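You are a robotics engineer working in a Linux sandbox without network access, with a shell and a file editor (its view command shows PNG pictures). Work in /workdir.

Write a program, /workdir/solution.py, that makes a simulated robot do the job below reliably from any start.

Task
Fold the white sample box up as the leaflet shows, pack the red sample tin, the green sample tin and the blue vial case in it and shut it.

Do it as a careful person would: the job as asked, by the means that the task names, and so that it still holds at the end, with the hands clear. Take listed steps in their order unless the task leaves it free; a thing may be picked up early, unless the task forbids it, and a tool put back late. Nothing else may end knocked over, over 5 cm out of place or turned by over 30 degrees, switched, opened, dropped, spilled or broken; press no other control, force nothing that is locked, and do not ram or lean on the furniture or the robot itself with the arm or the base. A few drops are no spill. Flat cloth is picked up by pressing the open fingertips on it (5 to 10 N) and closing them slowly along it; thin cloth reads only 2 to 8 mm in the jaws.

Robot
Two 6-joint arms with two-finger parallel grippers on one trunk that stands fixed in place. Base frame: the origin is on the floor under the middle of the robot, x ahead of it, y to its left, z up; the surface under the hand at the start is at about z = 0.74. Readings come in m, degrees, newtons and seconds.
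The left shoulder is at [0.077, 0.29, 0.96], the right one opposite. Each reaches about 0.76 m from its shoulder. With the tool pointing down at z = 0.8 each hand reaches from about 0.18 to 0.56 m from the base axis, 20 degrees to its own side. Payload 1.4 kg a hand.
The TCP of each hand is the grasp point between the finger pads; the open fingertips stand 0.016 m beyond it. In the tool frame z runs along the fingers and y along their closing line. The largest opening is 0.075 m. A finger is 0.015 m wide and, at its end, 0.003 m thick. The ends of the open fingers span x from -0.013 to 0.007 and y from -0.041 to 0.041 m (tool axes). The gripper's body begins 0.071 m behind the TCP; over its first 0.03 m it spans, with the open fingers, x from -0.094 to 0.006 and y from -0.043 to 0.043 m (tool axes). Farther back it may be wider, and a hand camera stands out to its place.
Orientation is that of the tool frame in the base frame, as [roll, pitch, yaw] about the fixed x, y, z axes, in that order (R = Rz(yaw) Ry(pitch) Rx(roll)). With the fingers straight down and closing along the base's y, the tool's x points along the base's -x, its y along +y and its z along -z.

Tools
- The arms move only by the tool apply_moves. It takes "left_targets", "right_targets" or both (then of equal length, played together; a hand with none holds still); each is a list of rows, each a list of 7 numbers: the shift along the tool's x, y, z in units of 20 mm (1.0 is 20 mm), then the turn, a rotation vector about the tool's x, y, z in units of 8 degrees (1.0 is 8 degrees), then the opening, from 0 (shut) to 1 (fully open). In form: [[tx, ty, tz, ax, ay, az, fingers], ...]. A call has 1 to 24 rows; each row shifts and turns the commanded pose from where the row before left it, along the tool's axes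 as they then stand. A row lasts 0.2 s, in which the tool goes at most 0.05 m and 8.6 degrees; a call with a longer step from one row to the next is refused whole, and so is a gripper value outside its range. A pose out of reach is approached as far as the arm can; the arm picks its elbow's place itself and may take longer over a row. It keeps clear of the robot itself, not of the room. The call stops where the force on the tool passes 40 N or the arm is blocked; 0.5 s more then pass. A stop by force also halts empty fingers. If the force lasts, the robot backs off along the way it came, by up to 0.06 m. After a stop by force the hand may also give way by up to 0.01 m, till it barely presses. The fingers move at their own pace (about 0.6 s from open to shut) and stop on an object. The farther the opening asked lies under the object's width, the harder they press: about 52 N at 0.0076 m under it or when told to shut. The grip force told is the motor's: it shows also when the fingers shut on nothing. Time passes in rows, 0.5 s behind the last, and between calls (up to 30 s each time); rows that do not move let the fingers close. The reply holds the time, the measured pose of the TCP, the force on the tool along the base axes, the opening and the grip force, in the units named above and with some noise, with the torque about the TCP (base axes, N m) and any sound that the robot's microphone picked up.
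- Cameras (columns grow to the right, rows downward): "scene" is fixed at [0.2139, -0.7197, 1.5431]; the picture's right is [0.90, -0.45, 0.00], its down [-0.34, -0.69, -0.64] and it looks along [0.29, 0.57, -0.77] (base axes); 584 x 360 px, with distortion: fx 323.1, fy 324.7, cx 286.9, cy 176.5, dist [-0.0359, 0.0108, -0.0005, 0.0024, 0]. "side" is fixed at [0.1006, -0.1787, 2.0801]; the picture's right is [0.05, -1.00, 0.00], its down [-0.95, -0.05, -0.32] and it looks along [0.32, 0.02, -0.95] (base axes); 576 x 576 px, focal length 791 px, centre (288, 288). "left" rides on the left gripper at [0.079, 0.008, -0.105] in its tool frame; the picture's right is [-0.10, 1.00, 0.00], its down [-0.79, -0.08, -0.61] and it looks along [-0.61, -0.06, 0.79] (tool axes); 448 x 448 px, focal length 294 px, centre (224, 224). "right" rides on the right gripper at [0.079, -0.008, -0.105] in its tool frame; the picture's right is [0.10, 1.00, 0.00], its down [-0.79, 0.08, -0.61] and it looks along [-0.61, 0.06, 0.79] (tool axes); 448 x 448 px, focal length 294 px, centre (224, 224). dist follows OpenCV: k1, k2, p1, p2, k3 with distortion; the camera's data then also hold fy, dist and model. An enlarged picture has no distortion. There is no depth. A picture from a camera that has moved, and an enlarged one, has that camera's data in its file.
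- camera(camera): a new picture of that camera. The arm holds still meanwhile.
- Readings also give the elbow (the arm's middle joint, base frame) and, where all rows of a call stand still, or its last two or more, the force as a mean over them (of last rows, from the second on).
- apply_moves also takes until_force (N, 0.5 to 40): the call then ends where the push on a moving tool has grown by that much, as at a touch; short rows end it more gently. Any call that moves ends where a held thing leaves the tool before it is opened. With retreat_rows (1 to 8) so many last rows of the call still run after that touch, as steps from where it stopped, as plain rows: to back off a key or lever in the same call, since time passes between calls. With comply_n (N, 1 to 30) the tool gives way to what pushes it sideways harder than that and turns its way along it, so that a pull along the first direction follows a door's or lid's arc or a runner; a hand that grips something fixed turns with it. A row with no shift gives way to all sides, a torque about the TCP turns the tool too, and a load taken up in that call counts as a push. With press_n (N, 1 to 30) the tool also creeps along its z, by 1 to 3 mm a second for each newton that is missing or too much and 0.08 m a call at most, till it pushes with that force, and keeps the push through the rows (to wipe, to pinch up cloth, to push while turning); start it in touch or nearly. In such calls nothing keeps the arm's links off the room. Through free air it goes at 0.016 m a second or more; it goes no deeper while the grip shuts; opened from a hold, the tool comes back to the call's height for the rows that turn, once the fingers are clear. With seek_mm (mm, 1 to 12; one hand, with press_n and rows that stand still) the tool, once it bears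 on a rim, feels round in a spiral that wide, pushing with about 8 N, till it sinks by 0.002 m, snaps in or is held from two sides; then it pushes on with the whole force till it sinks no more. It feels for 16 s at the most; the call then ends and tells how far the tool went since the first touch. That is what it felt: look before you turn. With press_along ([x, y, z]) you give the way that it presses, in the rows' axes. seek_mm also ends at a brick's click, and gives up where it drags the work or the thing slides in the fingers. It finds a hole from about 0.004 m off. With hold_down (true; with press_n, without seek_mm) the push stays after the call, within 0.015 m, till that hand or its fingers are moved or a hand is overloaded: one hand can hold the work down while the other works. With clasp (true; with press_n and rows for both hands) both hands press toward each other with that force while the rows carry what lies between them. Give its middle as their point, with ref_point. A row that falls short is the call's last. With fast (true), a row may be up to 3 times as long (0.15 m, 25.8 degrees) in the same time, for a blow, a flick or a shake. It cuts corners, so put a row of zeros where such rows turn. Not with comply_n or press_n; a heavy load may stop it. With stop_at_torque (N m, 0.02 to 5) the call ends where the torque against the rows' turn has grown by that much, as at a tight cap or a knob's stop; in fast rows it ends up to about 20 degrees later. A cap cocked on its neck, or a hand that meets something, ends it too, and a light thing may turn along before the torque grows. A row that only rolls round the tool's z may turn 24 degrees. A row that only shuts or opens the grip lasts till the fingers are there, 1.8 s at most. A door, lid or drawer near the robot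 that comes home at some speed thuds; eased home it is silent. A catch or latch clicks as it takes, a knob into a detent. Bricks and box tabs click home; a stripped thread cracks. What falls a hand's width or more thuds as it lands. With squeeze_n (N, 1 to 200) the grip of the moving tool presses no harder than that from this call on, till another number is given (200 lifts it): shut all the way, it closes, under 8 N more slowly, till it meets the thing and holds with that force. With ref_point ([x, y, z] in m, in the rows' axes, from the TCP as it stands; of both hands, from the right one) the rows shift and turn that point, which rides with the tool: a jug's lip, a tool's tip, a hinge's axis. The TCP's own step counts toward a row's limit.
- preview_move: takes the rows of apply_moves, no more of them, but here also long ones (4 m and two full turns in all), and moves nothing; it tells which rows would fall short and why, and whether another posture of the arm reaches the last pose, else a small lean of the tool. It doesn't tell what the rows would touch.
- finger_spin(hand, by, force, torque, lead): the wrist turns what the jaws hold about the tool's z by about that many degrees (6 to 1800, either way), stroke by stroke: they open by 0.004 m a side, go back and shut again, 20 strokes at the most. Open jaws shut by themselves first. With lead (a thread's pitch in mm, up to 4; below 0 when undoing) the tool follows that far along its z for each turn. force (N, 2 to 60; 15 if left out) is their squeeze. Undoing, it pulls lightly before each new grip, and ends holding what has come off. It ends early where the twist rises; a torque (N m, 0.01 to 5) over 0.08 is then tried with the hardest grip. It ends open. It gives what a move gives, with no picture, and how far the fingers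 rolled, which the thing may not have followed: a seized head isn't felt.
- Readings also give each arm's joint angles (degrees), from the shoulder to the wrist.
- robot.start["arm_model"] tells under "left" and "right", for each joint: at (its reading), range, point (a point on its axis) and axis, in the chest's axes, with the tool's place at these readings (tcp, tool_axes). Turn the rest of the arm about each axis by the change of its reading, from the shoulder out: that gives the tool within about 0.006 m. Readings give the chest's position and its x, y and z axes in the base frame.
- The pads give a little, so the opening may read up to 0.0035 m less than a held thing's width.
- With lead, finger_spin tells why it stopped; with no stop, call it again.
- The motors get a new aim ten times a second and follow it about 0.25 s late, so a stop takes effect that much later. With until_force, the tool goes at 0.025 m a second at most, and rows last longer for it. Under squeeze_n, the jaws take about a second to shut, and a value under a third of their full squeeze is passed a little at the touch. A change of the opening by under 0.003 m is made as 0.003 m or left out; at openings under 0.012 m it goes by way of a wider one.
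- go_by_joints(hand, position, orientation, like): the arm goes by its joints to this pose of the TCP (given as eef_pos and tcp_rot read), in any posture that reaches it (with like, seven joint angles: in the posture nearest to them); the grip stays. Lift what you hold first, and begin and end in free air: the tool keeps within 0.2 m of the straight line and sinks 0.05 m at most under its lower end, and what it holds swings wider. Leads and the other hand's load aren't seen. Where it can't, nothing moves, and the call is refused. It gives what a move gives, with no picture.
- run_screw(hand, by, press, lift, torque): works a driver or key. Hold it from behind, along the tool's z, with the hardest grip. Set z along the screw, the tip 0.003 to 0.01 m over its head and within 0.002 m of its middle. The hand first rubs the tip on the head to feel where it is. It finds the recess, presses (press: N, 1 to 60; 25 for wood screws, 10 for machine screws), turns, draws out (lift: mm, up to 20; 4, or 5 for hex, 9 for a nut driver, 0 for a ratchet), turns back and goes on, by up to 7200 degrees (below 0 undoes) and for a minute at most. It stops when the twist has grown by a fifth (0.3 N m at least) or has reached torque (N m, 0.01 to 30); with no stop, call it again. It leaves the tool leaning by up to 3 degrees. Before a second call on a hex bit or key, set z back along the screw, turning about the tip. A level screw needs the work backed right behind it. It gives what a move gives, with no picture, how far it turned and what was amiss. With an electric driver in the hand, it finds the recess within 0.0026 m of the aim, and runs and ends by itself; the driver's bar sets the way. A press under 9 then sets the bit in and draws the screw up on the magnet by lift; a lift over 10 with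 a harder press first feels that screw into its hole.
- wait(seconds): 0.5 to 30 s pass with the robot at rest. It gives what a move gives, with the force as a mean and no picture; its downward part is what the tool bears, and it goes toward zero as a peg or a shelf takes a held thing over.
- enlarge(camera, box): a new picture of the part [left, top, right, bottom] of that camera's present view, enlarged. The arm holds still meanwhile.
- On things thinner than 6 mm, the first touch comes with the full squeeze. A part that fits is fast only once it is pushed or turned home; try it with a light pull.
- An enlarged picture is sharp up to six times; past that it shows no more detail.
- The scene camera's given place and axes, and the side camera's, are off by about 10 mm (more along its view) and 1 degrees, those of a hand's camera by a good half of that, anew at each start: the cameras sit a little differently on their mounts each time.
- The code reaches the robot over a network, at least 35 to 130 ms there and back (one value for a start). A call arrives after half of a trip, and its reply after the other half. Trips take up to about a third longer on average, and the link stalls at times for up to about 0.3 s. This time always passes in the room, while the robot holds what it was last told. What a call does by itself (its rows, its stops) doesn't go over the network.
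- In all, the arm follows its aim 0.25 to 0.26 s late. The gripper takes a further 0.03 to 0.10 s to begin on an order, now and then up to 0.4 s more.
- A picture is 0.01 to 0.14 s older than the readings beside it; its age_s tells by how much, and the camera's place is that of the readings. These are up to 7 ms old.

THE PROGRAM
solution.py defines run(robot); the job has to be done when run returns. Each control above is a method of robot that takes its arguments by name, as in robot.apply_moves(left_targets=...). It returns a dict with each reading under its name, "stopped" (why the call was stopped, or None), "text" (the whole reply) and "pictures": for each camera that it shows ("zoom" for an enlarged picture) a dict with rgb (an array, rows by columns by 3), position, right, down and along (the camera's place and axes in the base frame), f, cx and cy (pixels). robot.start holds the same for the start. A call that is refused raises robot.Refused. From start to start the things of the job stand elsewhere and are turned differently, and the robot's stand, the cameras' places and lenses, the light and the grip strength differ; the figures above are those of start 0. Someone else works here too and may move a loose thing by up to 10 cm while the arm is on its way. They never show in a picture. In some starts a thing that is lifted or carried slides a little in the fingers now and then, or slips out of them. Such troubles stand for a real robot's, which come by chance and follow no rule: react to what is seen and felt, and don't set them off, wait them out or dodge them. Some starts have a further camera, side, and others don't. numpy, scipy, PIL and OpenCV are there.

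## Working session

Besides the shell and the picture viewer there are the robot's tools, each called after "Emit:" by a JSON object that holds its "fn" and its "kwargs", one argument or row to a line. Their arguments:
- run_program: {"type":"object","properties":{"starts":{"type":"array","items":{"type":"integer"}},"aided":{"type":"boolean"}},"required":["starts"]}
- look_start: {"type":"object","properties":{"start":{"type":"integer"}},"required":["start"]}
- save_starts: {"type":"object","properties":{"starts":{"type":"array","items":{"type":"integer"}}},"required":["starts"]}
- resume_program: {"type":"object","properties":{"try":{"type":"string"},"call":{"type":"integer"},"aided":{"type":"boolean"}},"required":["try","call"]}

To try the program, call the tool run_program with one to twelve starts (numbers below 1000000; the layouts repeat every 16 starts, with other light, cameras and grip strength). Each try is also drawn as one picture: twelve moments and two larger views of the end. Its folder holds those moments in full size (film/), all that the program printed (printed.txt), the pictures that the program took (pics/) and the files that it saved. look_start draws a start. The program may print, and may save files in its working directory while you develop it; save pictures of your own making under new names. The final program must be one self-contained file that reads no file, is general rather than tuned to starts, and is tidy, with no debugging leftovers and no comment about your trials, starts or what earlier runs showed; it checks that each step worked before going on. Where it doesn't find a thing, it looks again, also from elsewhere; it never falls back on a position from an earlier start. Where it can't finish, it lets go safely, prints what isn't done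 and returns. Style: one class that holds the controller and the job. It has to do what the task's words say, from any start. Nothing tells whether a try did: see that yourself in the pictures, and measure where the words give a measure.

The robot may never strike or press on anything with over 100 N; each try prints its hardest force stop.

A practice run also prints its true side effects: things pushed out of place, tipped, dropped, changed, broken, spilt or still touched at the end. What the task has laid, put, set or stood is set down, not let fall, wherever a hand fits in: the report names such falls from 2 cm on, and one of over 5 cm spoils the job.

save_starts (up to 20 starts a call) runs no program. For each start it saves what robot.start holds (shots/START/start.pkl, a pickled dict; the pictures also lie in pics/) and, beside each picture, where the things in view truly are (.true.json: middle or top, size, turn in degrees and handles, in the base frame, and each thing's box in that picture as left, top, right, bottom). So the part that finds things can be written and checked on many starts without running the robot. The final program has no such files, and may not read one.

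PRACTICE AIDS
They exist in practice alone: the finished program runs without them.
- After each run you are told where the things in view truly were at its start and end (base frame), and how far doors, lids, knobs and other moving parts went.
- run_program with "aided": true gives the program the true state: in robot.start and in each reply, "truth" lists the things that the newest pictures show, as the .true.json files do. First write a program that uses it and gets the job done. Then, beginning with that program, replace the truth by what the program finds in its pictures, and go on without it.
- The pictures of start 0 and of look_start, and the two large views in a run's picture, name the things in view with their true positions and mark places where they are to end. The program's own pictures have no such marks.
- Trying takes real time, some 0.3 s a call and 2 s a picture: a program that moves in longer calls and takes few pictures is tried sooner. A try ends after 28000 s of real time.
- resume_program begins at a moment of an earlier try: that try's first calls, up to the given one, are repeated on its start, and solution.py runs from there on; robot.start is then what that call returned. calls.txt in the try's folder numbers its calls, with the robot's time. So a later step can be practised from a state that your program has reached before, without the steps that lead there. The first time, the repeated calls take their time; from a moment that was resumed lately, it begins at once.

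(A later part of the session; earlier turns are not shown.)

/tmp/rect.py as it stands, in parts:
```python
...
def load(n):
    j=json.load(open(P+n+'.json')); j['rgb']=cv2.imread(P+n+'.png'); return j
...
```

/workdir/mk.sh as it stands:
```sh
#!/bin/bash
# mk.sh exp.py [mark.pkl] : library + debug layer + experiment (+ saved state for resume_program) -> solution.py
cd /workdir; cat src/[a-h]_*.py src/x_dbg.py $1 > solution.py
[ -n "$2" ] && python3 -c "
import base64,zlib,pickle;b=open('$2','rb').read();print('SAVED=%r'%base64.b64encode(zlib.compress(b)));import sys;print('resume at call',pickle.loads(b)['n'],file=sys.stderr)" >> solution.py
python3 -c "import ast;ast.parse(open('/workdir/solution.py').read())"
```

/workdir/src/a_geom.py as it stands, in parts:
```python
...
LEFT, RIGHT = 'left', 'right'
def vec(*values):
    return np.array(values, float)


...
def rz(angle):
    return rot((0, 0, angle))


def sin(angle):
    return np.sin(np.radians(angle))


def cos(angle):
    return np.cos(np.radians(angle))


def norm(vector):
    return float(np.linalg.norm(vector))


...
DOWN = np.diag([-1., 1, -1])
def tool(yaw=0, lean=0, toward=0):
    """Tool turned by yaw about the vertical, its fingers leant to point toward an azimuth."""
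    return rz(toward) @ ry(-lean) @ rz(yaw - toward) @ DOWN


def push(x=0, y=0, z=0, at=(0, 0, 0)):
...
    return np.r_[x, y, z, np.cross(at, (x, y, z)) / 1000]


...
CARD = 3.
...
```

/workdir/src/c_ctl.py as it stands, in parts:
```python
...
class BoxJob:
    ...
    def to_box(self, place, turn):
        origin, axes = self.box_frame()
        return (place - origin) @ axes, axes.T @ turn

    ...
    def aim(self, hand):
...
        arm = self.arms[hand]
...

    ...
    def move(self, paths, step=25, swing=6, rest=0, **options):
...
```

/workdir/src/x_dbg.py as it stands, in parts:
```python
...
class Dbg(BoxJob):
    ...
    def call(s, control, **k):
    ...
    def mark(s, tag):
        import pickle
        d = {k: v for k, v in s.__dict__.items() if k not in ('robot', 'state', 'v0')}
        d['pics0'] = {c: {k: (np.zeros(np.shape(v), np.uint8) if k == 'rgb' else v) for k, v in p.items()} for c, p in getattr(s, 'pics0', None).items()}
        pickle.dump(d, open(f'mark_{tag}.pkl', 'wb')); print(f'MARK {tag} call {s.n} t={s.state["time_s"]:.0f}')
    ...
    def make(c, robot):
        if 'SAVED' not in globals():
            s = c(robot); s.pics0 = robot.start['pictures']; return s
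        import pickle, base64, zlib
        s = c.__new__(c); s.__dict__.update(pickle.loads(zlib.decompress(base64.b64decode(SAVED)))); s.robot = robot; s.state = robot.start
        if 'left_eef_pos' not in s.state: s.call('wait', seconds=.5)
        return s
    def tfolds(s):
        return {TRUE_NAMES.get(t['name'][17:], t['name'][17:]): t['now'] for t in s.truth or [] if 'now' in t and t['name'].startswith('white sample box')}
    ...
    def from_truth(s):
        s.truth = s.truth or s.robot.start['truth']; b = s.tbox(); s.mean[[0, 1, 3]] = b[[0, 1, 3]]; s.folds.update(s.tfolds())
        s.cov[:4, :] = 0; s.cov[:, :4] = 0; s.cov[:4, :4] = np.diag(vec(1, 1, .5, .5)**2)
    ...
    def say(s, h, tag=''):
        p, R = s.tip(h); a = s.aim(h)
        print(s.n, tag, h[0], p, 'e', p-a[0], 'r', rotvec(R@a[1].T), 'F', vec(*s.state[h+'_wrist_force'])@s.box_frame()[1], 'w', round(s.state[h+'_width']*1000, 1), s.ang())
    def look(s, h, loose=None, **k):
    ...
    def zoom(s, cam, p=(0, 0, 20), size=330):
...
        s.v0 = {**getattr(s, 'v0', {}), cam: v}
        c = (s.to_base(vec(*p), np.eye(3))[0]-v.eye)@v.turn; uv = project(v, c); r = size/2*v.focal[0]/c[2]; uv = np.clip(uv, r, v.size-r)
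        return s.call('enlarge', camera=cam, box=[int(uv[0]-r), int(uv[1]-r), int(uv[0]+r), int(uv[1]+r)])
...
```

```bash
cd /workdir && cat src/a_geom.py src/b_vision.py
```

```text
"""Folds the sample box, packs the two tins and the vial case in it and shuts it.

All work is planned in the box's frame, in millimetres and degrees: X across the box (away from
the robot), Y toward the front wall, Z up from the table. The arms' readings are several degrees
off, so each hand is calibrated on the way by fitting a model of the box to its camera's pictures.
"""
from types import SimpleNamespace as Record

import cv2
import numpy as np
from scipy.ndimage import map_coordinates
from scipy.spatial.transform import Rotation

LEFT, RIGHT = 'left', 'right'


def vec(*values):
    return np.array(values, float)


def rot(vector):
    """Matrix of a rotation vector in degrees."""
    return cv2.Rodrigues(np.radians(np.array(vector, float)))[0]


def rotvec(matrix):
    """Rotation vector of a matrix, in degrees."""
    return np.degrees(Rotation.from_matrix(matrix).as_rotvec())


def rx(angle):
    return rot((angle, 0, 0))


def ry(angle):
    return rot((0, angle, 0))


def rz(angle):
    return rot((0, 0, angle))


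def sin(angle):
    return np.sin(np.radians(angle))


def cos(angle):
    return np.cos(np.radians(angle))


def norm(vector):
    return float(np.linalg.norm(vector))


# ---------------------------------------------------------------- the arms

JOINTS = [0, 1, 3, 4, 5, 6]                     # the third of the seven readings is no joint
DEAD_BAND = vec(.33, 1.1, .75, .62, .65, .65)   # lag of each joint by friction, degrees
STIFFNESS = np.radians(vec(80, 80, 80, 10, 10, 10))  # of each joint's servo, N m a degree
TIP = vec(0, 0, 16)                             # the fingers' end, from the TCP
FULL_OPENING = 75.
DOWN = np.diag([-1., 1, -1])


def tool(yaw=0, lean=0, toward=0):
    """Tool turned by yaw about the vertical, its fingers leant to point toward an azimuth."""
    return rz(toward) @ ry(-lean) @ rz(yaw - toward) @ DOWN


def push(x=0, y=0, z=0, at=(0, 0, 0)):
    """The load (N and N m) of a force that the hand exerts at an offset from the fingers' end."""
    return np.r_[x, y, z, np.cross(at, (x, y, z)) / 1000]


def make_chain(model, chest):
    axes = np.array(model['axis'])[JOINTS]
    return Record(at=np.array(model['at'])[JOINTS], range=np.array(model['range'])[JOINTS].T,
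                  points=(np.array(model['point'])[JOINTS] + chest) * 1000,
                  axes=axes / np.linalg.norm(axes, axis=1)[:, None],
                  tcp=(np.array(model['tcp']) + chest) * 1000,
                  turn=Rotation.from_matrix(np.array(model['tool_axes']).T).as_matrix())


def forward(chain, q):
    """TCP, tool axes, Jacobian (mm and degrees per degree) and the joints' places."""
    turn, shift, points, axes = np.eye(3), np.zeros(3), np.zeros((6, 3)), np.zeros((6, 3))
    for i, angle in enumerate(q - chain.at):
        points[i], axes[i] = turn @ chain.points[i] + shift, turn @ chain.axes[i]
        turn = turn @ rot(chain.axes[i] * angle)
        shift = points[i] - turn @ chain.points[i]
    tcp = turn @ chain.tcp + shift
    return tcp, turn @ chain.turn, np.vstack([np.radians(np.cross(axes, tcp - points)).T, axes.T]), points


def inverse(chain, tcp, turn, q, slack=0):
    """Joint angles near q for a pose, and by how many millimetres they miss it."""
    weight = vec(1, 1, 1, 3, 3, 3)
    for _ in range(40):
        place, axes, jacobian, _ = forward(chain, q)
        error = np.r_[tcp - place, rotvec(turn @ axes.T)] * weight
        if np.abs(error).max() < .01:
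            break
        jacobian = jacobian * weight[:, None]
        step = np.linalg.solve(jacobian.T @ jacobian + .02 * np.eye(6), jacobian.T @ error)
        q = np.clip(q + step * min(1, 10 / np.abs(step).max()), chain.range[0] - slack, chain.range[1] + slack)
    return q, norm(error)


def gravity_torques(chain, q):
    """Rough weight torque on each joint (N m); the joints' flex and play follow it."""
    tcp, turn, jacobian, points = forward(chain, q)
    masses = [(1, 1.3, points[1:3].mean(0)), (2, 1., points[2:4].mean(0)), (3, .45, points[3:5].mean(0)),
              (4, .4, points[5]), (5, .6, tcp + turn @ vec(-40, 0, -90))]
    return np.array([sum(np.cross(place - points[j], vec(0, 0, -.00981 * mass)) @ jacobian[3:, j]
                         for link, mass, place in masses if link >= j) for j in range(6)])


# ---------------------------------------------------------------- the box

CARD = 3.
SPRING_BACK = 20.   # a crease opens by about so many degrees when it is let go


def mirrored(half):
    return half + [(-x, y) for x, y in half[::-1]]


def make_panels():
    """Each panel of the flat blank: parent, hinge point, hinge axis, outline, the outline's creases."""
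    panels = {
        'base': (None, (0, 0), (1, 0), mirrored([(86.5, -81.6), (86.5, 81.6)]), (0, 1, 2, 3)),
        'front': ('base', (0, 81.6), (1, 0), mirrored([(86.4, 81.6), (87.9, 86.5), (87.9, 130.6)]), (0, 2, 4, 5)),
        'top': ('front', (0, 130.6), (1, 0), mirrored([(83.5, 130.6), (83.5, 137.5)]), (1, 3)),
        'inner': ('top', (0, 137.5), (1, 0), mirrored([(83.5, 137.5), (80.6, 183.9), (65.1, 183.9), (63.1, 186.9),
                                                       (32.2, 186.9), (30, 183.9)]), (2, 4, 6, 8, 11)),
        'back': ('base', (0, -81.6), (-1, 0), mirrored([(86.3, -130.6), (86.3, -81.6)]), (1, 3)),
        'lid': ('back', (0, -130.6), (-1, 0), mirrored([(82.3, -283.2), (82.3, -130.6)]), (0, 1, 2, 3)),
        'flap': ('lid', (0, -283.2), (-1, 0), mirrored([(65, -323.3), (76.9, -283.2)]), (1,))}
    pairs = {
        'side': ('base', (86.5, 0), (0, -1), [(86.5, -78.2), (135.8, -78.2), (135.8, 78.2), (86.5, 78.2)], (0, 2, 3)),
        'front ear': ('side', (0, 78.2), (1, 0),
                      [(90, 78.2), (133.7, 78.2), (133.7, 117.8), (123.5, 137.8), (90, 137.8)], (0,)),
        'back ear': ('side', (0, -78.2), (-1, 0),
                     [(90, -78.2), (90, -134.3), (123.4, -134.3), (133.7, -114.5), (133.7, -78.2)], (4,)),
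        'wing': ('lid', (82.3, 0), (0, -1), [(82.3, -137.4), (82.3, -276.4), (122.9, -260.2), (122.9, -182),
                                             (114.7, -165.4), (106.6, -152.9), (97.3, -143.2), (89.6, -138.4)], (0,))}
    for name, (parent, hinge, axis, outline, creases) in pairs.items():
        for sign, which in ((1, 'far '), (-1, 'near ')):
            panels[which + name] = (which + parent if parent == 'side' else parent, (sign * hinge[0], hinge[1]),
                                    (axis[0], sign * axis[1]), [(sign * x, y) for x, y in outline], creases)
    return panels


PANELS = make_panels()
NAMES = list(PANELS)
SLOTS = [[(s * 29.6, 72.5), (s * 65.8, 72.5), (s * 65.8, 77), (s * 29.6, 77)] for s in (1, -1)]
HULLS = {name: cv2.convexHull(np.array(panel[3], np.float32))[:, 0].astype(float) for name, panel in PANELS.items()}


def panel_frames(folds):
    """For each panel the turn and shift that take its flat coordinates to the box's."""
    frames = {'base': (np.eye(3), np.zeros(3))}
    for name in NAMES[1:]:
        parent, hinge, axis = PANELS[name][:3]
        turn, shift = frames[parent]
        hinge, fold = vec(*hinge, CARD / 2), rot(vec(*axis, 0) * folds.get(name, 0))
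        frames[name] = turn @ fold, shift + turn @ (hinge - fold @ hinge)
    return frames


def winding(outline):
    edges = np.roll(outline, -1, 0) - outline
    return edges, np.sign(np.sum(outline[:, 0] * edges[:, 1] - outline[:, 1] * edges[:, 0]))


def make_samples(gap=4.):
    """Points on the cut edges: panel, x, y, tangent, normal into the card."""
    samples = []
    for k, name in enumerate(NAMES):
        loops = [(*PANELS[name][3:], 1)] + [(slot, (), -1) for slot in SLOTS if name == 'base']
        for outline, creases, sense in loops:
            outline = np.array(outline, float)
            edges, sign = winding(outline)
            for i, edge in enumerate(edges):
                count, along = max(1, round(norm(edge) / gap)), edge / norm(edge)
                samples += [(k, *(outline[i] + edge * (j + .5) / count), *along, *(along[::-1] * (-1, 1) * sign * sense))
                            for j in range(count) if i not in creases]
    return np.array(samples)


SAMPLES = make_samples()


def inside(hull, points):
    edges, sign = winding(hull)
    offsets = points[:, None] - hull
    return (sign * (edges[:, 0] * offsets[..., 1] - edges[:, 1] * offsets[..., 0]) > 0).all(1)


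# ---------------------------------------------------------------- pictures

def make_view(picture):
    rgb = np.asarray(picture['rgb'])
    gray = cv2.GaussianBlur(rgb.astype(np.float32).mean(2), (0, 0), .7)
    white = np.percentile(gray, 96)
    dark = cv2.morphologyEx((gray < .33 * white).astype(np.uint8), cv2.MORPH_OPEN, np.ones((9, 9), np.uint8))
    return Record(rgb=rgb, gray=gray, white=white, dark=cv2.dilate(dark, np.ones((7, 7), np.uint8)),
                  size=vec(*gray.shape[::-1]), eye=np.array(picture['position']) * 1000,
                  turn=Rotation.from_matrix(np.array([picture[k] for k in ('right', 'down', 'along')]).T).as_matrix(),
                  focal=vec(picture['f'], picture.get('fy', picture['f'])),
                  centre=vec(picture['cx'], picture['cy']) - .5, dist=picture.get('dist'))


def project(view, points):
    """Pixels of points that are given in the camera's frame."""
    flat = points[..., :2] / np.maximum(points[..., 2:], 1)
    if view.dist is not None:
        k1, k2, p1, p2, k3 = view.dist
        x, y = flat[..., 0], flat[..., 1]
        r = np.minimum(x * x + y * y, 2)
        scale = 1 + r * (k1 + r * (k2 + r * k3))
        flat = np.stack([x * scale + 2 * p1 * x * y + p2 * (r + 2 * x * x),
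                         y * scale + p1 * (r + 2 * y * y) + 2 * p2 * x * y], -1)
    return flat * view.focal + view.centre


def sample(image, pixels, order=1):
    return map_coordinates(image, [pixels[..., 1], pixels[..., 0]], order=order, mode='nearest')


def find_eye(view, mount, opening):
    """The hand camera's true place in the tool's frame, from where it sees the open fingertips."""
    tips = vec((4.5, -opening / 2 - 2, 15), (4.5, opening / 2 + 2, 15))
    expected = project(view, (tips - mount.eye) @ mount.turn)
    across = (expected[1] - expected[0]) / norm(expected[1] - expected[0])
    down, grid, rays = vec(-across[1], across[0]), np.arange(-45, 45, .25), []
    for pixel in expected:
        patch = sample(view.rgb.astype(np.float32).mean(2),
                       pixel + grid[None, :, None] * across + grid[:, None, None] * down, 3)
        dark, light = np.percentile(patch[-80:], 8), np.median(patch[:200])
        count, labels, stats, _ = cv2.connectedComponentsWithStats((patch < (dark + light) / 2).astype(np.uint8))
        fingers = [i for i in range(1, count) if stats[i, 1] > 0 and stats[i, 1] + stats[i, 3] == len(grid)]
        if not fingers or light < 2.2 * dark:
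            return None
        finger = max(fingers, key=lambda i: stats[i, 4])
        top = stats[finger, 1]
        column = np.nonzero(labels[top:top + 4] == finger)[1].mean()
        ray = mount.turn @ np.r_[(pixel + (grid[0] + column / 4) * across + grid[top] * down - view.centre) / view.focal, 1]
        rays.append(np.eye(3) - np.outer(ray, ray) / (ray @ ray))
    eye = np.linalg.solve(sum(rays), sum(ray @ tip for ray, tip in zip(rays, tips)))
    return eye if norm(rays[0] @ (eye - tips[0])) < .9 and norm(eye - mount.eye) < 24 else None


def edge_points(frames, eye, index, face=None):
    """Edge samples on the card's face that looks at the eye: points, tangents, inward normals, face, face normals."""
    samples = SAMPLES[index]
    panel = samples[:, 0].astype(int)
    turns, shifts = (np.array([frames[name][i] for name in NAMES])[panel] for i in (0, 1))
    points, tangents, inward = (turns[..., 0] * samples[:, i, None] + turns[..., 1] * samples[:, i + 1, None]
                                for i in (1, 3, 5))
    normals = turns[..., 2]
    points = points + shifts + CARD / 2 * normals
    if face is None:
        face = np.sign(((eye - points) * normals).sum(1))
    return points + CARD / 2 * face[:, None] * normals, tangents, inward, face, normals


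def hidden(frames, eye, points, owner):
    covered = np.zeros(len(points), bool)
    for k, name in enumerate(NAMES):
        turn, shift = frames[name]
        origin, local = (eye - shift) @ turn - (0, 0, CARD / 2), (points - shift) @ turn - (0, 0, CARD / 2)
        behind = np.flatnonzero((local[:, 2] * origin[2] < 0) & (owner != k))
        local = local[behind]
        crossing = local + (origin - local) * (local[:, 2] / (local[:, 2] - origin[2]))[:, None]
        covered[behind[inside(HULLS[name], crossing[:, :2])]] = True
    return covered


def match_edges(view, frames, turn, eye, reach):
    """Finds the picture's edge beside each edge sample that a camera (turn, eye in the box's frame) should see."""
    index = np.arange(len(SAMPLES))
    points, tangents, inward, face, normals = edge_points(frames, eye, index)
    local, rays = (points - eye) @ turn, eye - points
    pixels = project(view, local)
    shown = ((local[:, 2] > 30) & (pixels > 3).all(1) & (pixels < view.size - 4).all(1)
             & (np.abs((rays * normals).sum(1)) > .12 * np.linalg.norm(rays, axis=1)))
    shown[shown] = ~hidden(frames, eye, points[shown], SAMPLES[shown, 0])
    index, tangents, inward, face, pixels, local = (a[shown] for a in (index, tangents, inward, face, pixels, local))
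    along = project(view, local + tangents @ turn) - pixels
    along /= np.linalg.norm(along, axis=1)[:, None] + 1e-9
    outward = along[:, ::-1] * (1, -1)
    outward *= -np.sign(((project(view, local + inward @ turn) - pixels) * outward).sum(1))[:, None]
    steps = np.arange(-reach - 3, reach + 3.1)
    line = pixels[:, None] + steps[:, None] * outward[:, None]
    profile = sum(sample(view.gray, line + side * along[:, None]) for side in (-1.5, 0, 1.5)) / 3 / view.white
    fall = profile[:, :-2] - profile[:, 2:]
    middle, line, steps = fall[:, 2:-2], line[:, 3:-3], steps[3:-3]
    peaks = ((middle >= fall[:, 1:-3]) & (middle > fall[:, 3:-1]) & (middle > .05) & (profile[:, :-6] > .45)
             & (sample(view.dark, line, 0) == 0) & (line > 2).all(2) & (line < view.size - 3).all(2))
    score = np.where(peaks, np.minimum(middle, .15) * np.exp(-.7 * (steps / reach) ** 2), 0)
    rows, best = np.arange(len(index)), score.argmax(1)
    before, peak, after = (fall[rows, best + i] for i in (1, 2, 3))
    offset = steps[best] + np.clip(.5 * (before - after) / np.minimum(before - 2 * peak + after, -1e-6), -.5, .5)
    hit = score[rows, best] > 0
    return Record(index=index[hit], face=face[hit], normal=outward[hit], pixels=(pixels + offset[:, None] * outward)[hit],
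                  shown=index[sample(view.dark, pixels, 0) == 0], expected=pixels)


def fit_edges(view, model, size, reaches, guess=None):
    """Fits model(x) = (folds, camera turn, eye) to a picture; x has a standard normal prior."""
    x = np.zeros(size) if guess is None else guess
    for reach in reaches:
        folds, turn, eye = model(x)
        found = match_edges(view, panel_frames(folds), turn, eye, reach)

        def misfit(at):
            folds, turn, eye = model(at)
            points = edge_points(panel_frames(folds), eye, found.index, found.face)[0]
            return ((project(view, (points - eye) @ turn) - found.pixels) * found.normal).sum(1)

        error, step = misfit(x), np.zeros(size)
        jacobian = np.array([(misfit(x + nudge * 1e-3) - error) * 1e3 for nudge in np.eye(size)]).T
        for scale in np.geomspace(reach, max(reach / 5, .7), 6):
            weight = 1 / (1 + ((error + jacobian @ step) / scale) ** 2) ** 2 / max(1.5, reach / 2) ** 2
            information = jacobian.T @ (jacobian * weight[:, None]) + np.eye(size)
            step = -np.linalg.solve(information, jacobian.T @ (weight * error) + x)
        x = x + step
    fitting = found.index[np.abs(error + jacobian @ step) < 1.2]
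    return Record(x=x, cov=np.linalg.inv(information), fitting=fitting, shown=found.shown, found=found,
                  score=len(fitting) - 1.5 * x @ x)
```

```bash
cd /workdir && cat src/c_ctl.py src/d_fold.py src/x_dbg.py; cat exp/p8.py; cat off.py
```

```text
# ---------------------------------------------------------------- the controller and the job

# Each arm's error in the joints, true less read, as five terms a joint: zero offset, flex, drag by friction,
# play, and a rest that fades with the posture. The estimate holds the box's x, y, z and yaw before them.
ERROR_MEAN = np.r_[np.zeros(12), np.full(6, -.12), np.zeros(12)]
ERROR_SPREAD = np.r_[1.5, 2.5, 3, 3, 2.5, 2, .01, .08, .2, .8, .7, .1, np.full(6, .07),
                     .01, .01, .01, .3, .5, .7, .2, .15, .2, .3, .35, .3]
USUAL_TORQUES = vec(0, 10.5, 4.8, .3, 0, 0)


class Unfinished(Exception):
    """The job can't go on."""


class BoxJob:
    def __init__(self, robot):
        self.robot, self.state = robot, robot.start
        self.mean = np.r_[0, 0, 740, 0, ERROR_MEAN, ERROR_MEAN]
        self.cov = np.diag(np.r_[15, 15, 3, 2, ERROR_SPREAD, ERROR_SPREAD] ** 2)
        self.folds = {name: 0. for name in NAMES[1:]}
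        self.arms = {}
        for k, hand in enumerate((LEFT, RIGHT)):
            chain = make_chain(robot.start['arm_model'][hand], vec(*robot.start['chest position']))
            self.arms[hand] = Record(chain=chain, terms=slice(4 + 30 * k, 34 + 30 * k), drag=np.zeros(6),
                                     seen_at=chain.at, mount=None, eye=None, opening=FULL_OPENING)
            self.take_over(hand)

    # ------------------------------------------------------------ readings

    def call(self, control, **arguments):
        reply = getattr(self.robot, control)(**arguments)
        if 'left_eef_pos' in reply:
            self.state = reply
        return reply

    def read_pose(self, hand):
        return (vec(*self.state[hand + '_eef_pos']) * 1000,
                Rotation.from_euler('xyz', self.state[hand + '_tcp_rot'], degrees=True).as_matrix())

    def read_joints(self, hand):
        return inverse(self.arms[hand].chain, *self.read_pose(hand), vec(*self.state[hand + '_joint angles'])[JOINTS], 5)[0]

    def error_terms(self, arm, q):
        """The matrix that takes an arm's part of the estimate to its joints' errors at the angles q."""
        torques = gravity_torques(arm.chain, q)
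        terms = np.ones(6), torques - USUAL_TORQUES, arm.drag, np.tanh(torques / .05), np.full(6, self.likeness(arm, q))
        return np.hstack([np.diag(term) for term in terms])

    @staticmethod
    def likeness(arm, q):
        return np.exp(-norm((q - arm.seen_at) * (1, 1, 1, 1, 1, .4)) / 60)

    def box_frame(self, mean=None):
        mean = self.mean if mean is None else mean
        return mean[:3], rz(mean[3])

    def to_box(self, place, turn):
        origin, axes = self.box_frame()
        return (place - origin) @ axes, axes.T @ turn

    def to_base(self, place, turn):
        origin, axes = self.box_frame()
        return origin + axes @ place, axes @ turn

    def true_pose(self, hand, q=None):
        """Where the fingers' end is taken to be, in the base frame."""
        arm = self.arms[hand]
        q = self.read_joints(hand) if q is None else q
        tcp, turn = forward(arm.chain, q + self.error_terms(arm, q) @ self.mean[arm.terms])[:2]
        return tcp + turn @ TIP, turn

    def tip(self, hand):
        """Where the fingers' end is taken to be, in the box's frame."""
        return self.to_box(*self.true_pose(hand))

    # ------------------------------------------------------------ motion

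    def take_over(self, hand):
        """Sets the robot's commanded pose to a known one: that which the hand has now, in free air."""
        arm = self.arms[hand]
        arm.command, arm.q = self.read_pose(hand), self.read_joints(hand)
        self.call('go_by_joints', hand=hand, position=(arm.command[0] / 1000).tolist(),
                  orientation=self.state[hand + '_tcp_rot'], like=self.state[hand + '_joint angles'])
        arm.drag, arm.load, arm.strain = np.zeros(6), push(), np.zeros(6)

    def aim(self, hand):
        """The pose that the hand was last sent to, in the box's frame, its opening and its load."""
        arm = self.arms[hand]
        return (*self.to_box(*self.true_pose(hand, arm.q)), arm.opening, arm.load)

    def command_for(self, arm, place, turn, load):
        """The pose to command so that the fingers' end truly comes to a pose in the box's frame and exerts a load."""
        place, turn = self.to_base(place, turn)
        error = self.error_terms(arm, arm.q) @ self.mean[arm.terms]
        q, miss = inverse(arm.chain, place - turn @ TIP, turn, arm.q + error, 8)
        force, torque = load.reshape(2, 3) @ self.box_frame()[1].T
        jacobian = forward(arm.chain, q)[2]
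        strain = (np.degrees(jacobian[:3]).T @ force / 1000
                  + jacobian[3:].T @ (torque + np.cross(turn @ TIP, force) / 1000)) / STIFFNESS
        q = q - self.error_terms(arm, q - error) @ self.mean[arm.terms]
        if miss > 3 or (q < arm.chain.range[0] - 1).any() or (q > arm.chain.range[1] + 1).any():
            raise Unfinished(f'a pose is out of reach {np.round(q)} {miss:.0f}')
        change = q - arm.q + .1 * (strain - arm.strain)
        arm.load, arm.strain = load, strain
        arm.drag, arm.q = np.clip(arm.drag + np.sign(change) * np.maximum(np.abs(change) - .02, 0) / .08, -1, 1), q
        return forward(arm.chain, np.clip(q + strain + DEAD_BAND * arm.drag, *arm.chain.range))[:2]

    def move(self, paths, step=25, swing=6, rest=0, **options):
        """Takes each hand through its stations (place, turn, opening, load; None keeps one); both pass theirs together."""
        last = {hand: self.aim(hand) for hand in paths}
        rows = {hand: [] for hand in paths}
        for k in range(max(map(len, paths.values()))):
            legs = {}
            for hand, path in paths.items():
                station = path[k] if k < len(path) else ()
                station = (*(station if isinstance(station, tuple) else (station,)), None, None, None, None)
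                goal = [old if new is None else new for old, new in zip(last[hand], station)]
                legs[hand], last[hand] = (last[hand], goal, rotvec(last[hand][1].T @ goal[1])), goal
            count = max(int(max(norm(goal[0] - start[0]) / step, norm(turn) / swing, norm(goal[3][:3] - start[3][:3]) / 8) - .02) + 1
                        for start, goal, turn in legs.values())
            for part in np.arange(1, count + 1) / count:
                poses = {hand: self.command_for(self.arms[hand], start[0] + (goal[0] - start[0]) * part,
                                                start[1] @ rot(turn * part), start[3] + (goal[3] - start[3]) * part)
                         for hand, (start, goal, turn) in legs.items()}
                self.add_rows(rows, poses, {hand: last[hand][2] for hand in paths})
        for _ in range(rest):
            self.add_rows(rows, {hand: self.arms[hand].command for hand in paths}, {hand: last[hand][2] for hand in paths})
        for first in range(0, len(next(iter(rows.values()))), 24):
            reply = self.call('apply_moves', **{hand + '_targets': rows[hand][first:first + 24] for hand in rows}, **options)
            trouble = reply['stopped'] or next((f'{key}: {reply[key]}' for key in reply if 'out of reach' in key), None)
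            if trouble:
                raise Unfinished(f'a move was cut short ({trouble})')

    def add_rows(self, rows, poses, openings):
        """Appends to each hand's rows as many as the longest way to these commanded poses needs."""
        ways = {hand: (place - self.arms[hand].command[0], rotvec(self.arms[hand].command[1].T @ turn))
                for hand, (place, turn) in poses.items()}
        count = max(int(max(norm(shift) / 49, norm(turn) / 8.5)) + 1 for shift, turn in ways.values())
        for hand, (shift, turn) in ways.items():
            arm = self.arms[hand]
            for k in range(count):
                axes = arm.command[1] @ rot(turn * k / count)
                rows[hand].append([*(shift @ axes / count / 20).tolist(), *(turn / count / 8).tolist(),
                                   float(np.clip(openings[hand] / FULL_OPENING, 0, 1))])
            arm.command, arm.opening = poses[hand], openings[hand]

    # ------------------------------------------------------------ calibration

    def loosen_box(self, shift, turn):
        """Tells the estimate that the box may have moved by about so much."""
        self.cov[:4, :4] += np.diag(vec(shift, shift, 0, turn) ** 2)

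    def snap(self, hand):
        """A picture of a hand's camera, and the joint angles that the readings gave for it."""
        arm = self.arms[hand]
        view = make_view(self.call('camera', camera=hand)['pictures'][hand])
        if arm.mount is None:
            tcp, turn = self.read_pose(hand)
            arm.mount = Record(eye=(view.eye - tcp) @ turn, turn=turn.T @ view.turn)
        if arm.eye is None and self.state[hand + '_width'] > .07:
            arm.eye = find_eye(view, arm.mount, self.state[hand + '_width'] * 1000)
        turn = view.turn @ arm.mount.turn.T
        return view, inverse(arm.chain, view.eye - turn @ arm.mount.eye, turn, self.read_joints(hand), 5)[0]

    def look(self, hand, loose=None):
        """Fits the box to a hand's picture, and so mends the estimate and the loose folds (name: spread)."""
        arm, loose = self.arms[hand], loose or {}
        view, q = self.snap(hand)
        if arm.eye is None:
            return None
        rest, kept = np.arange(arm.terms.stop - 6, arm.terms.stop), self.likeness(arm, q) * .9
        self.mean[rest] *= kept
        self.cov[rest] *= kept
        self.cov[:, rest] *= kept
        self.cov[rest, rest] += (1 - kept ** 2) * ERROR_SPREAD[-6:] ** 2
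        arm.seen_at = q
        terms = self.error_terms(arm, q)
        tcp, turn, jacobian, _ = forward(arm.chain, q + terms @ self.mean[arm.terms])
        origin = self.mean[:3]
        # How the tool's pose about its TCP, as seen from the box, changes with the estimate.
        effect = np.zeros((6, len(self.mean)))
        effect[:, arm.terms], effect[:3, :3] = jacobian @ terms, -np.eye(3)
        effect[:, 3] = -np.r_[np.radians(np.cross((0, 0, 1), tcp - origin)), 0, 0, 1]
        spread = effect @ self.cov @ effect.T + np.diag(vec(.3, .3, .3, .1, .1, .1) ** 2)
        root = np.linalg.cholesky(spread)

        def model(x):
            change = root @ x[:6]
            axes = rot(change[3:]) @ turn
            eye, camera = self.to_box(tcp + change[:3] + axes @ arm.eye, axes @ arm.mount.turn)
            return {**self.folds, **{name: self.folds[name] + loose[name] * v for name, v in zip(loose, x[6:])}}, camera, eye

        doubt = 2.5 * np.sqrt(np.trace(spread[:3, :3])) + 5 * np.sqrt(np.trace(spread[3:, 3:]))
        reaches = [r for r in (70, 50, 30, 20, 14, 8) if r < doubt + 10]
        fit = max((fit_edges(view, model, 6 + len(loose), (*reaches[k:], 5, 3, 3)) for k in range(min(3, len(reaches)))),
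                  key=lambda result: result.score)
        fit.view, fit.model = view, model
        fit.good = len(fit.fitting) > max(25, .5 * len(fit.shown))
        if fit.good:
            gain = self.cov @ effect.T @ np.linalg.inv(root).T
            self.folds = model(fit.x)[0]
            self.mean = self.mean + gain @ fit.x[:6]
            self.cov = self.cov - gain @ (np.eye(6) - fit.cov[:6, :6]) @ gain.T
        return fit

    # ------------------------------------------------------------ moving the blank

    def drag(self, hand, spot, goal, yaw):
        """Slides the box to goal (x, y, yaw in the base frame) under two fingertips pressed on it at spot."""
        start, turn = self.mean[[0, 1, 3]], tool(yaw)
        spot = vec(*spot, CARD)
        self.move({hand: [(spot + (0, 0, 25), turn, FULL_OPENING), spot, (None, None, None, push(z=-12))]}, step=30, swing=8)
        shift, twist = vec(*(goal[:2] - start[:2]), 0) @ rz(start[2]), goal[2] - start[2]
        way = shift + rz(twist) @ spot - spot
        pull = way / max(norm(way), 10) * 5
        self.move({hand: [(None, None, None, push(*pull[:2], -12)), (spot + way, rz(twist) @ turn)]}, step=18, swing=4)
        self.move({hand: [(None, None, None, push()), spot + way + (0, 0, 70)]}, step=35, rest=1)
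        self.mean[[0, 1, 3]] = goal
        self.loosen_box(3 + .05 * norm(way), 2 + .15 * abs(twist))

    # ------------------------------------------------------------ folding a flat panel up

    def ratchet(self, hand, hinge, outward, length, yaw, roll, angle, target):
        """Folds a panel from angle to target with one hand.

        One fingertip pins the card inside the crease; the other pad is squeezed against the panel's edge
        and carries it up as the hand rolls about the pinning tip. The hand opens, rolls back and bites
        again till the jaws come to the opening at which the panel has the target angle.
        """
        out, up = rz(outward)[:, 0], vec(0, 0, 1)

        def edge(fold):
            return vec(length * cos(fold) + CARD / 2 * sin(fold), length * sin(fold) - CARD / 2 * (1 + cos(fold)))

        inset = min(FULL_OPENING - 5 - edge(angle)[0], 32)
        pin = vec(*hinge, CARD) - inset * out
        folds = np.arange(0., target + 1)

        def bite(fold, lean):
            """The opening at which the pad meets the edge, and how far up the pad."""
            reach, height = edge(fold)
            return (reach + inset) * cos(lean) + height * sin(lean), height * cos(lean) - (reach + inset) * sin(lean)

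        def station(lean, width, opening, force, share=1.):
            half = (out * cos(lean) + up * sin(lean)) * width / 2
            return pin + half, tool(yaw, lean, outward), opening, push(z=-force, at=-half * share)

        last = bite(target, roll)[0]
        for stroke in range(4):
            lean, share = (-2.3, .15) if angle < 14 else (2, 1)
            width, height = bite(angle, lean)
            down = station(lean, FULL_OPENING, FULL_OPENING, 0)
            if stroke == 0:
                self.move({hand: [(down[0] + up * (28 + edge(angle)[1]), *down[1:])]}, step=35, swing=8)
                self.move({hand: [down, station(lean, FULL_OPENING, FULL_OPENING, 20, share)]}, step=15)
            else:
                self.move({hand: [station(lean, FULL_OPENING, FULL_OPENING, 20, share)]}, swing=8)
            path = [station(lean, FULL_OPENING + (width - FULL_OPENING) * part, last, 22, share) for part in (.1, .4, .7, 1, 1)]
            for lean in np.linspace(lean, roll, 8)[1:]:
                widths, heights = bite(folds, lean)
                path.append(station(lean, max(widths[np.argmax(np.r_[heights[:-1] >= height, True])], last), last, 28))
            self.move({hand: path}, swing=8, squeeze_n=12, rest=1)
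            width = self.state[hand + '_width'] * 1000
            peak = folds[np.argmin(np.abs(bite(folds, roll)[0] - width) + 99 * (folds < roll))]
            self.trace(hand, f'stroke last={last:.0f} peak={peak:.0f}')
            finished = width < last + 1.5
            self.move({hand: [station(roll, (width + FULL_OPENING) / 2, FULL_OPENING, 12),
                              station(roll, FULL_OPENING, FULL_OPENING, 0 if finished else 12)]}, squeeze_n=200)
            angle = max(peak - SPRING_BACK, 8)
            if finished:
                break
        place, turn = self.aim(hand)[:2]
        self.move({hand: [(place - 45 * turn[:, 2], None, None, push()), (vec(*hinge, 85), tool(yaw))]}, step=30, swing=8, rest=2)
        self.loosen_box(4, 1.5)
        return angle


np.set_printoptions(precision=1, suppress=True, linewidth=200)
TRUE_NAMES = {'right side': 'near side', 'left side': 'far side', 'right back ear': 'near back ear', 'left back ear': 'far back ear',
  'right front ear': 'near front ear', 'left front ear': 'far front ear', 'front wall': 'front', 'wall top': 'top', 'inner wall': 'inner',
  'back wall': 'back', 'lid': 'lid', 'right lid wing': 'near wing', 'left lid wing': 'far wing', 'lid flap': 'flap'}
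def short(n): return ''.join(w[0] for w in n.split()) if ' ' in n else n
class Dbg(BoxJob):
    n = 0; truth = None
    def call(s, control, **k):
        r = BoxJob.call(s, control, **k); s.n += 1; s.truth = r.get('truth', s.truth)
        if 'left_eef_pos' in r:
            for l in r['text'].split('\n'):
                if l.strip() and not l.startswith(('time_s', 'left_', 'right_', 'chest', 'left joints', 'right joints')): print('   MSG', s.n, l[:200])
            if control == 'apply_moves':
                with open('log.txt', 'a') as f:
                    for h, a in s.arms.items():
                        q = s.read_joints(h); J = forward(a.chain, q)[2]; qc = inverse(a.chain, *a.command, q, 5)[0]
                        tau = np.degrees(J[:3]).T@r[h+'_wrist_force']/1000+J[3:].T@r[h+'_torque']
                        print(s.n, int(h == RIGHT), *np.round(np.r_[q, qc, tau, a.q, a.drag], 3), file=f)
        return r
    def mark(s, tag):
        import pickle
        d = {k: v for k, v in s.__dict__.items() if k not in ('robot', 'state', 'v0')}
        d['pics0'] = {c: {k: (np.zeros(np.shape(v), np.uint8) if k == 'rgb' else v) for k, v in p.items()} for c, p in getattr(s, 'pics0', None).items()}
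        pickle.dump(d, open(f'mark_{tag}.pkl', 'wb')); print(f'MARK {tag} call {s.n} t={s.state["time_s"]:.0f}')
    @classmethod
    def make(c, robot):
        if 'SAVED' not in globals():
            s = c(robot); s.pics0 = robot.start['pictures']; return s
        import pickle, base64, zlib
        s = c.__new__(c); s.__dict__.update(pickle.loads(zlib.decompress(base64.b64decode(SAVED)))); s.robot = robot; s.state = robot.start
        if 'left_eef_pos' not in s.state: s.call('wait', seconds=.5)
        return s
    def tfolds(s):
        return {TRUE_NAMES.get(t['name'][17:], t['name'][17:]): t['now'] for t in s.truth or [] if 'now' in t and t['name'].startswith('white sample box')}
    def tbox(s):
        for t in s.truth or []:
            if t['name'] == 'white sample box': return vec(t['centre'][0]*1000, t['centre'][1]*1000, t['centre'][2]*1000-1.5, (t['yaw'] % 360)-180, t['tilt'])
    def from_truth(s):
        s.truth = s.truth or s.robot.start['truth']; b = s.tbox(); s.mean[[0, 1, 3]] = b[[0, 1, 3]]; s.folds.update(s.tfolds())
        s.cov[:4, :] = 0; s.cov[:, :4] = 0; s.cov[:4, :4] = np.diag(vec(1, 1, .5, .5)**2)
    def ang(s):
        b = s.tbox(); o = ' '.join(f'{short(k)}={v:.0f}' for k, v in sorted(s.tfolds().items()) if abs(v) > .7)
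        return o + ('' if b is None else f' | d {b[:4]-s.mean[:4]} t{b[4]:.0f}'.replace('  ', ' '))
    def say(s, h, tag=''):
        p, R = s.tip(h); a = s.aim(h)
        print(s.n, tag, h[0], p, 'e', p-a[0], 'r', rotvec(R@a[1].T), 'F', vec(*s.state[h+'_wrist_force'])@s.box_frame()[1], 'w', round(s.state[h+'_width']*1000, 1), s.ang())
    def look(s, h, loose=None, **k):
        p0, R0 = s.tip(h); f = BoxJob.look(s, h, loose, **k)
        if f is None: print(s.n, 'look', h, 'no eye'); return f
        p, R = s.tip(h)
        print(s.n, 'look', h[0], 'ok' if f.good else 'BAD', len(f.fitting), '/', len(f.shown), 'dp', p-p0, 'dr', rotvec(R@R0.T), ' '.join(f'{short(k)}={s.folds[k]:.0f}' for k in loose or {}))
        im = cv2.resize(np.ascontiguousarray(f.view.rgb[..., ::-1]), None, fx=2, fy=2, interpolation=cv2.INTER_CUBIC)
        for pts, col, r in ((f.found.expected, (0, 0, 255), 6), (f.found.pixels, (0, 255, 0), 4)):
            for u in pts: cv2.circle(im, tuple(int(round(a)) for a in ((u+.5)*2-.5)*4), r, col, -1, cv2.LINE_AA, 2)
        cv2.imwrite(f'fit{s.n:03d}.jpg', im)
        return f
    def zoom(s, cam, p=(0, 0, 20), size=330):
        v = make_view(s.pics0[cam]) if not hasattr(s, 'v0') or cam not in s.v0 else s.v0[cam]
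        s.v0 = {**getattr(s, 'v0', {}), cam: v}
        c = (s.to_base(vec(*p), np.eye(3))[0]-v.eye)@v.turn; uv = project(v, c); r = size/2*v.focal[0]/c[2]; uv = np.clip(uv, r, v.size-r)
        return s.call('enlarge', camera=cam, box=[int(uv[0]-r), int(uv[1]-r), int(uv[0]+r), int(uv[1]+r)])
    def trace(s, h, tag): s.say(h, tag)


def run(robot):
    s = Dbg.make(robot); R = RIGHT; L = LEFT; nm = 'near side'
    if 'SAVED' not in globals():
        s.from_truth()
        s.move({L: [(s.to_box(vec(300, 380, 950), DOWN))], R: [(vec(-20, -20, 80), tool(0))]}, rest=3)
        s.look(R)
        p = vec(-20, -40, 3)
        s.move({R: [(p+(0, 0, 25), tool(20)), p, (None, None, None, push(z=-14))]}); s.say(R, 'press')
        for k in range(1, 5):
            s.move({R: [(p+k*vec(15, 0, 0), None, None, push(7, 0, -14))]}); s.say(R, 'drag')
        s.move({R: [(None, None, None, push()), s.aim(R)[0]+(0, 0, 70)]}); s.from_truth()
        s.move({R: [(vec(-95, -20, 90), tool(90))]}, step=35, swing=8, rest=2); s.look(R)
        s.ratchet(R, (-86.5, -20), 180, 49.3, 90, 32, 0, 50); s.from_truth(); s.say(R, 'done')
        s.move({R: [(vec(-100, -200, 120), tool(50))], L: [(vec(0, 60, 80), tool(-20, 25, -90))]}, rest=3); s.look(L)
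        s.move({L: [(vec(0, 68, 30), tool(0, 30, -90), 0)]}, rest=2); s.look(L)
        s.move({L: [vec(0, 68, 4), (None, None, None, push(z=-15))]}, step=12); s.say(L, 'hold'); s.from_truth()
        s.mark('held')
    Y = -40
    def edge(th, inward, up=0): return vec(-(86.5+(49.3-inward)*cos(th)), Y, (49.3-inward)*sin(th)+up)
    for th in (60, 75, 90, 105, 120, 135, 150):
        a = s.tfolds()[nm]
        s.move({R: [(edge(a, 0, 40)+vec(-20, 0, 0), tool(60, 15, 0), 0, push()), edge(a, 0, -11)+vec(-16, 0, 0)]})
        s.move({R: [(edge(t, 0, -11)+vec(3, 0, 0) if t < 90 else edge(t, 10), None, None, push(4, 0, -1)) for t in np.linspace(a, th, 6)]}, step=10); s.say(R, f'th{th}')
        if th == 105: s.call('wait', seconds=10); s.say(R, 'held')
        s.move({R: [(edge(th-50, -5, 5), None, None, push())]}, step=8); s.say(R, 'off')
        if th in (90, 135): s.zoom('scene')
    s.call('wait', seconds=20); s.say(R, 'wait')
import os,sys,glob,pickle,json
os.chdir('/workdir')
for _f in sorted(glob.glob('src/[a-e]_*.py')): exec(open(_f).read())
np.set_printoptions(precision=1,suppress=True,linewidth=200)
def loadpic(f):
    f=f.rsplit('.',1)[0]; j=json.load(open(f+'.json')); j['rgb']=cv2.imread(f+'.png')[...,::-1]; return j
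LAY=np.load('layouts.npy')
def tile(ims,cols,w,out='v/a.png'):
    ims=[cv2.resize(i,(w,int(i.shape[0]*w/i.shape[1])),interpolation=cv2.INTER_AREA) for i in ims]; h=max(i.shape[0] for i in ims)
    M=np.zeros((h*((len(ims)+cols-1)//cols),w*cols,3),np.uint8)
    for k,i in enumerate(ims): M[k//cols*h:k//cols*h+i.shape[0],k%cols*w:k%cols*w+w]=i
    cv2.imwrite(out,M)
ST=pickle.load(open('shots/1/start.pkl','rb'))
CH={h:make_chain(ST['arm_model'][h],vec(*ST['chest position'])) for h in (LEFT,RIGHT)}
def reach(h,box,p,T,q=None):
    "joint angles and the least margin to a limit (deg); box=(x,y,yaw)"
    B=rz(box[2]); P=vec(box[0],box[1],740)+B@p; T=B@T; c=CH[h]
    q,m=inverse(c,P-T@TIP,T,c.at if q is None else q,30)
    if m>1 or q[2]<2: return q,-99
    return q,min((q-c.range[0]).min(),(c.range[1]-q).min(),(q[2]-25)/2)
```

View /workdir/start0/pics/000_side.png

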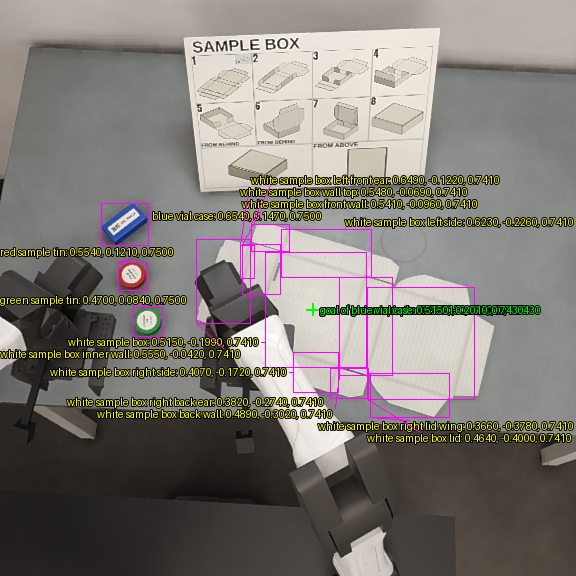

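```bash
cd /workdir && python3 -c "
import numpy as np
np.set_printoptions(precision=3,suppress=True)
L=np.load('layouts.npy');L[:,2]=np.degrees(L[:,2]);print(L)
import json
t=json.load(open('shots/1/pics/000_side.true.json'))
for x in (t if isinstance(t,list) else t.values()): print(str(x)[:330])
"; ls shots/1 shots/1/pics
```

```text
[[   0.515   -0.199  -14.217]
 [   0.413   -0.06  -347.593]
 [   0.46    -0.203 -344.085]
 [   0.458   -0.235  -10.89 ]
 [   0.446   -0.243 -337.023]
 [   0.493   -0.259 -359.417]
 [   0.353   -0.139 -336.317]
 [   0.459   -0.033 -354.351]
 [   0.507   -0.041 -330.721]
 [   0.389   -0.34    -5.978]
 [   0.48    -0.111   -3.022]
 [   0.468   -0.182 -355.15 ]
 [   0.407   -0.133  -26.57 ]
 [   0.433   -0.218  -30.168]
 [   0.449   -0.041  -20.967]
 [   0.353   -0.045 -351.76 ]]
0.0
[{'name': 'white sample box', 'centre': [0.413, -0.06, 0.741], 'size': [0.173, 0.163, 0.003], 'yaw': -168.0, 'tilt': 0, 'foot_top_z': [0.74, 0.743], 'box': [201, 249, 311, 359]}, {'name': 'red sample tin', 'centre': [0.609, 0.261, 0.75], 'size': [0.049, 0.049, 0.021], 'yaw': -163.0, 'tilt': 0, 'foot_top_z': [0.74, 0.761], 'box':
shots/1:
pics
start.pkl

shots/1/pics:
000_left.json
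000_left.png
000_left.true.json
000_right.json
000_right.png
000_right.true.json
000_scene.json
000_scene.png
000_scene.true.json
000_side.json
000_side.png
000_side.true.json
```

```bash
cd /workdir && cat > exp/p9.py <<'EOF'


def run(robot):
    s = Dbg.make(robot); R = RIGHT; L = LEFT; nm = 'near side'
    if 'SAVED' not in globals():
        s.from_truth()
        s.move({L: [(s.to_box(vec(300, 380, 950), DOWN))], R: [(vec(-20, -20, 80), tool(0))]}, rest=3)
        s.look(R)
        for it in range(2):
            p = vec(-20, -40, 3); way = vec(*(vec(410, -140)-s.mean[:2]), 0)@rz(s.mean[3])
            if norm(way) < 15: break
            s.move({R: [(p+(0, 0, 25), tool(20)), p, (None, None, None, push(z=-15))]}); s.say(R, 'press')
            f = way/norm(way)*8
            s.move({R: [(None, None, None, push(*f[:2], -15)), p+way*1.1]}, step=15); s.say(R, 'drag')
            s.move({R: [(None, None, None, push()), s.aim(R)[0]+(0, 0, 70)]}); s.from_truth()
        s.move({R: [(vec(-95, -20, 90), tool(90))]}, step=35, swing=8, rest=2); s.look(R)
        # one stroke
        hinge = vec(-86.5, -20, CARD); out = vec(-1, 0, 0); up = vec(0, 0, 1); pin = hinge-out*21
        def station(lean, width, opening, force, share=1.):
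            half = (out*cos(lean)+up*sin(lean))*width/2
            return pin+half, tool(90, lean, 180), opening, push(z=-force, at=-half*share)
        d = station(-2.3, 75, 75, 0)
        s.move({R: [(d[0]+up*28, *d[1:])]}, step=35, swing=8)
        s.move({R: [d, station(-2.3, 75, 75, 22, .3)]}, step=15); s.say(R, 'down')
        s.move({R: [station(-2.3, w, 40, 22, .3) for w in (74, 72, 70, 70, 70)]}, squeeze_n=12); s.say(R, 'bite')
        s.move({R: [station(l, w, 40, 25) for l, w in ((3, 70), (8, 70), (13, 69), (18, 68), (24, 67), (30, 65))]}, swing=8, rest=1); s.say(R, 'rolled')
        s.move({R: [station(30, 70, 75, 12), station(30, 75, 75, 12), station(10, 75, 75, 0)]}, squeeze_n=200, swing=8); s.say(R, 'open')
        s.move({R: [(vec(-95, -20, 90), tool(90))]}, step=35, swing=8); s.from_truth(); s.say(R, 'done')
        s.move({R: [(vec(-100, -200, 120), tool(50))], L: [(vec(0, 60, 80), tool(-20, 25, -90))]}, rest=3); s.look(L, {nm: 5})
        s.move({L: [(vec(0, 68, 30), tool(0, 30, -90), 0)]}, rest=2); s.look(L)
        s.move({L: [vec(0, 68, 4), (None, None, None, push(z=-15))]}, step=12); s.say(L, 'hold'); s.from_truth()
        s.mark('held')
    Y = -40
    def edge(th, inward, up=0): return vec(-(86.5+(49.3-inward)*cos(th)), Y, (49.3-inward)*sin(th)+up)
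    for th in (60, 75, 90, 105, 120, 135, 150):
        a = s.tfolds()[nm]
        low = max(-11, 7-49.3*sin(a))
        s.move({R: [(edge(a, 0, 40)+vec(-20, 0, 0), tool(60, 15, 0), 0, push()), edge(a, 0, low)+vec(-16, 0, 0)]})
        s.move({R: [(edge(t, 0, max(-11, 7-49.3*sin(t)))+vec(3, 0, 0) if t < 90 else edge(t, 10), None, None, push(4, 0, -1)) for t in np.linspace(a, th, 6)]}, step=10); s.say(R, f'th{th}')
        if th == 105: s.call('wait', seconds=10); s.say(R, 'held')
        s.move({R: [(edge(th-50, -5, 5), None, None, push())]}, step=8); s.say(R, 'off')
        if th in (90, 135): s.zoom('scene')
    s.call('wait', seconds=20); s.say(R, 'wait')
EOF
./mk.sh exp/p9.py
```

```text
(no output)
```

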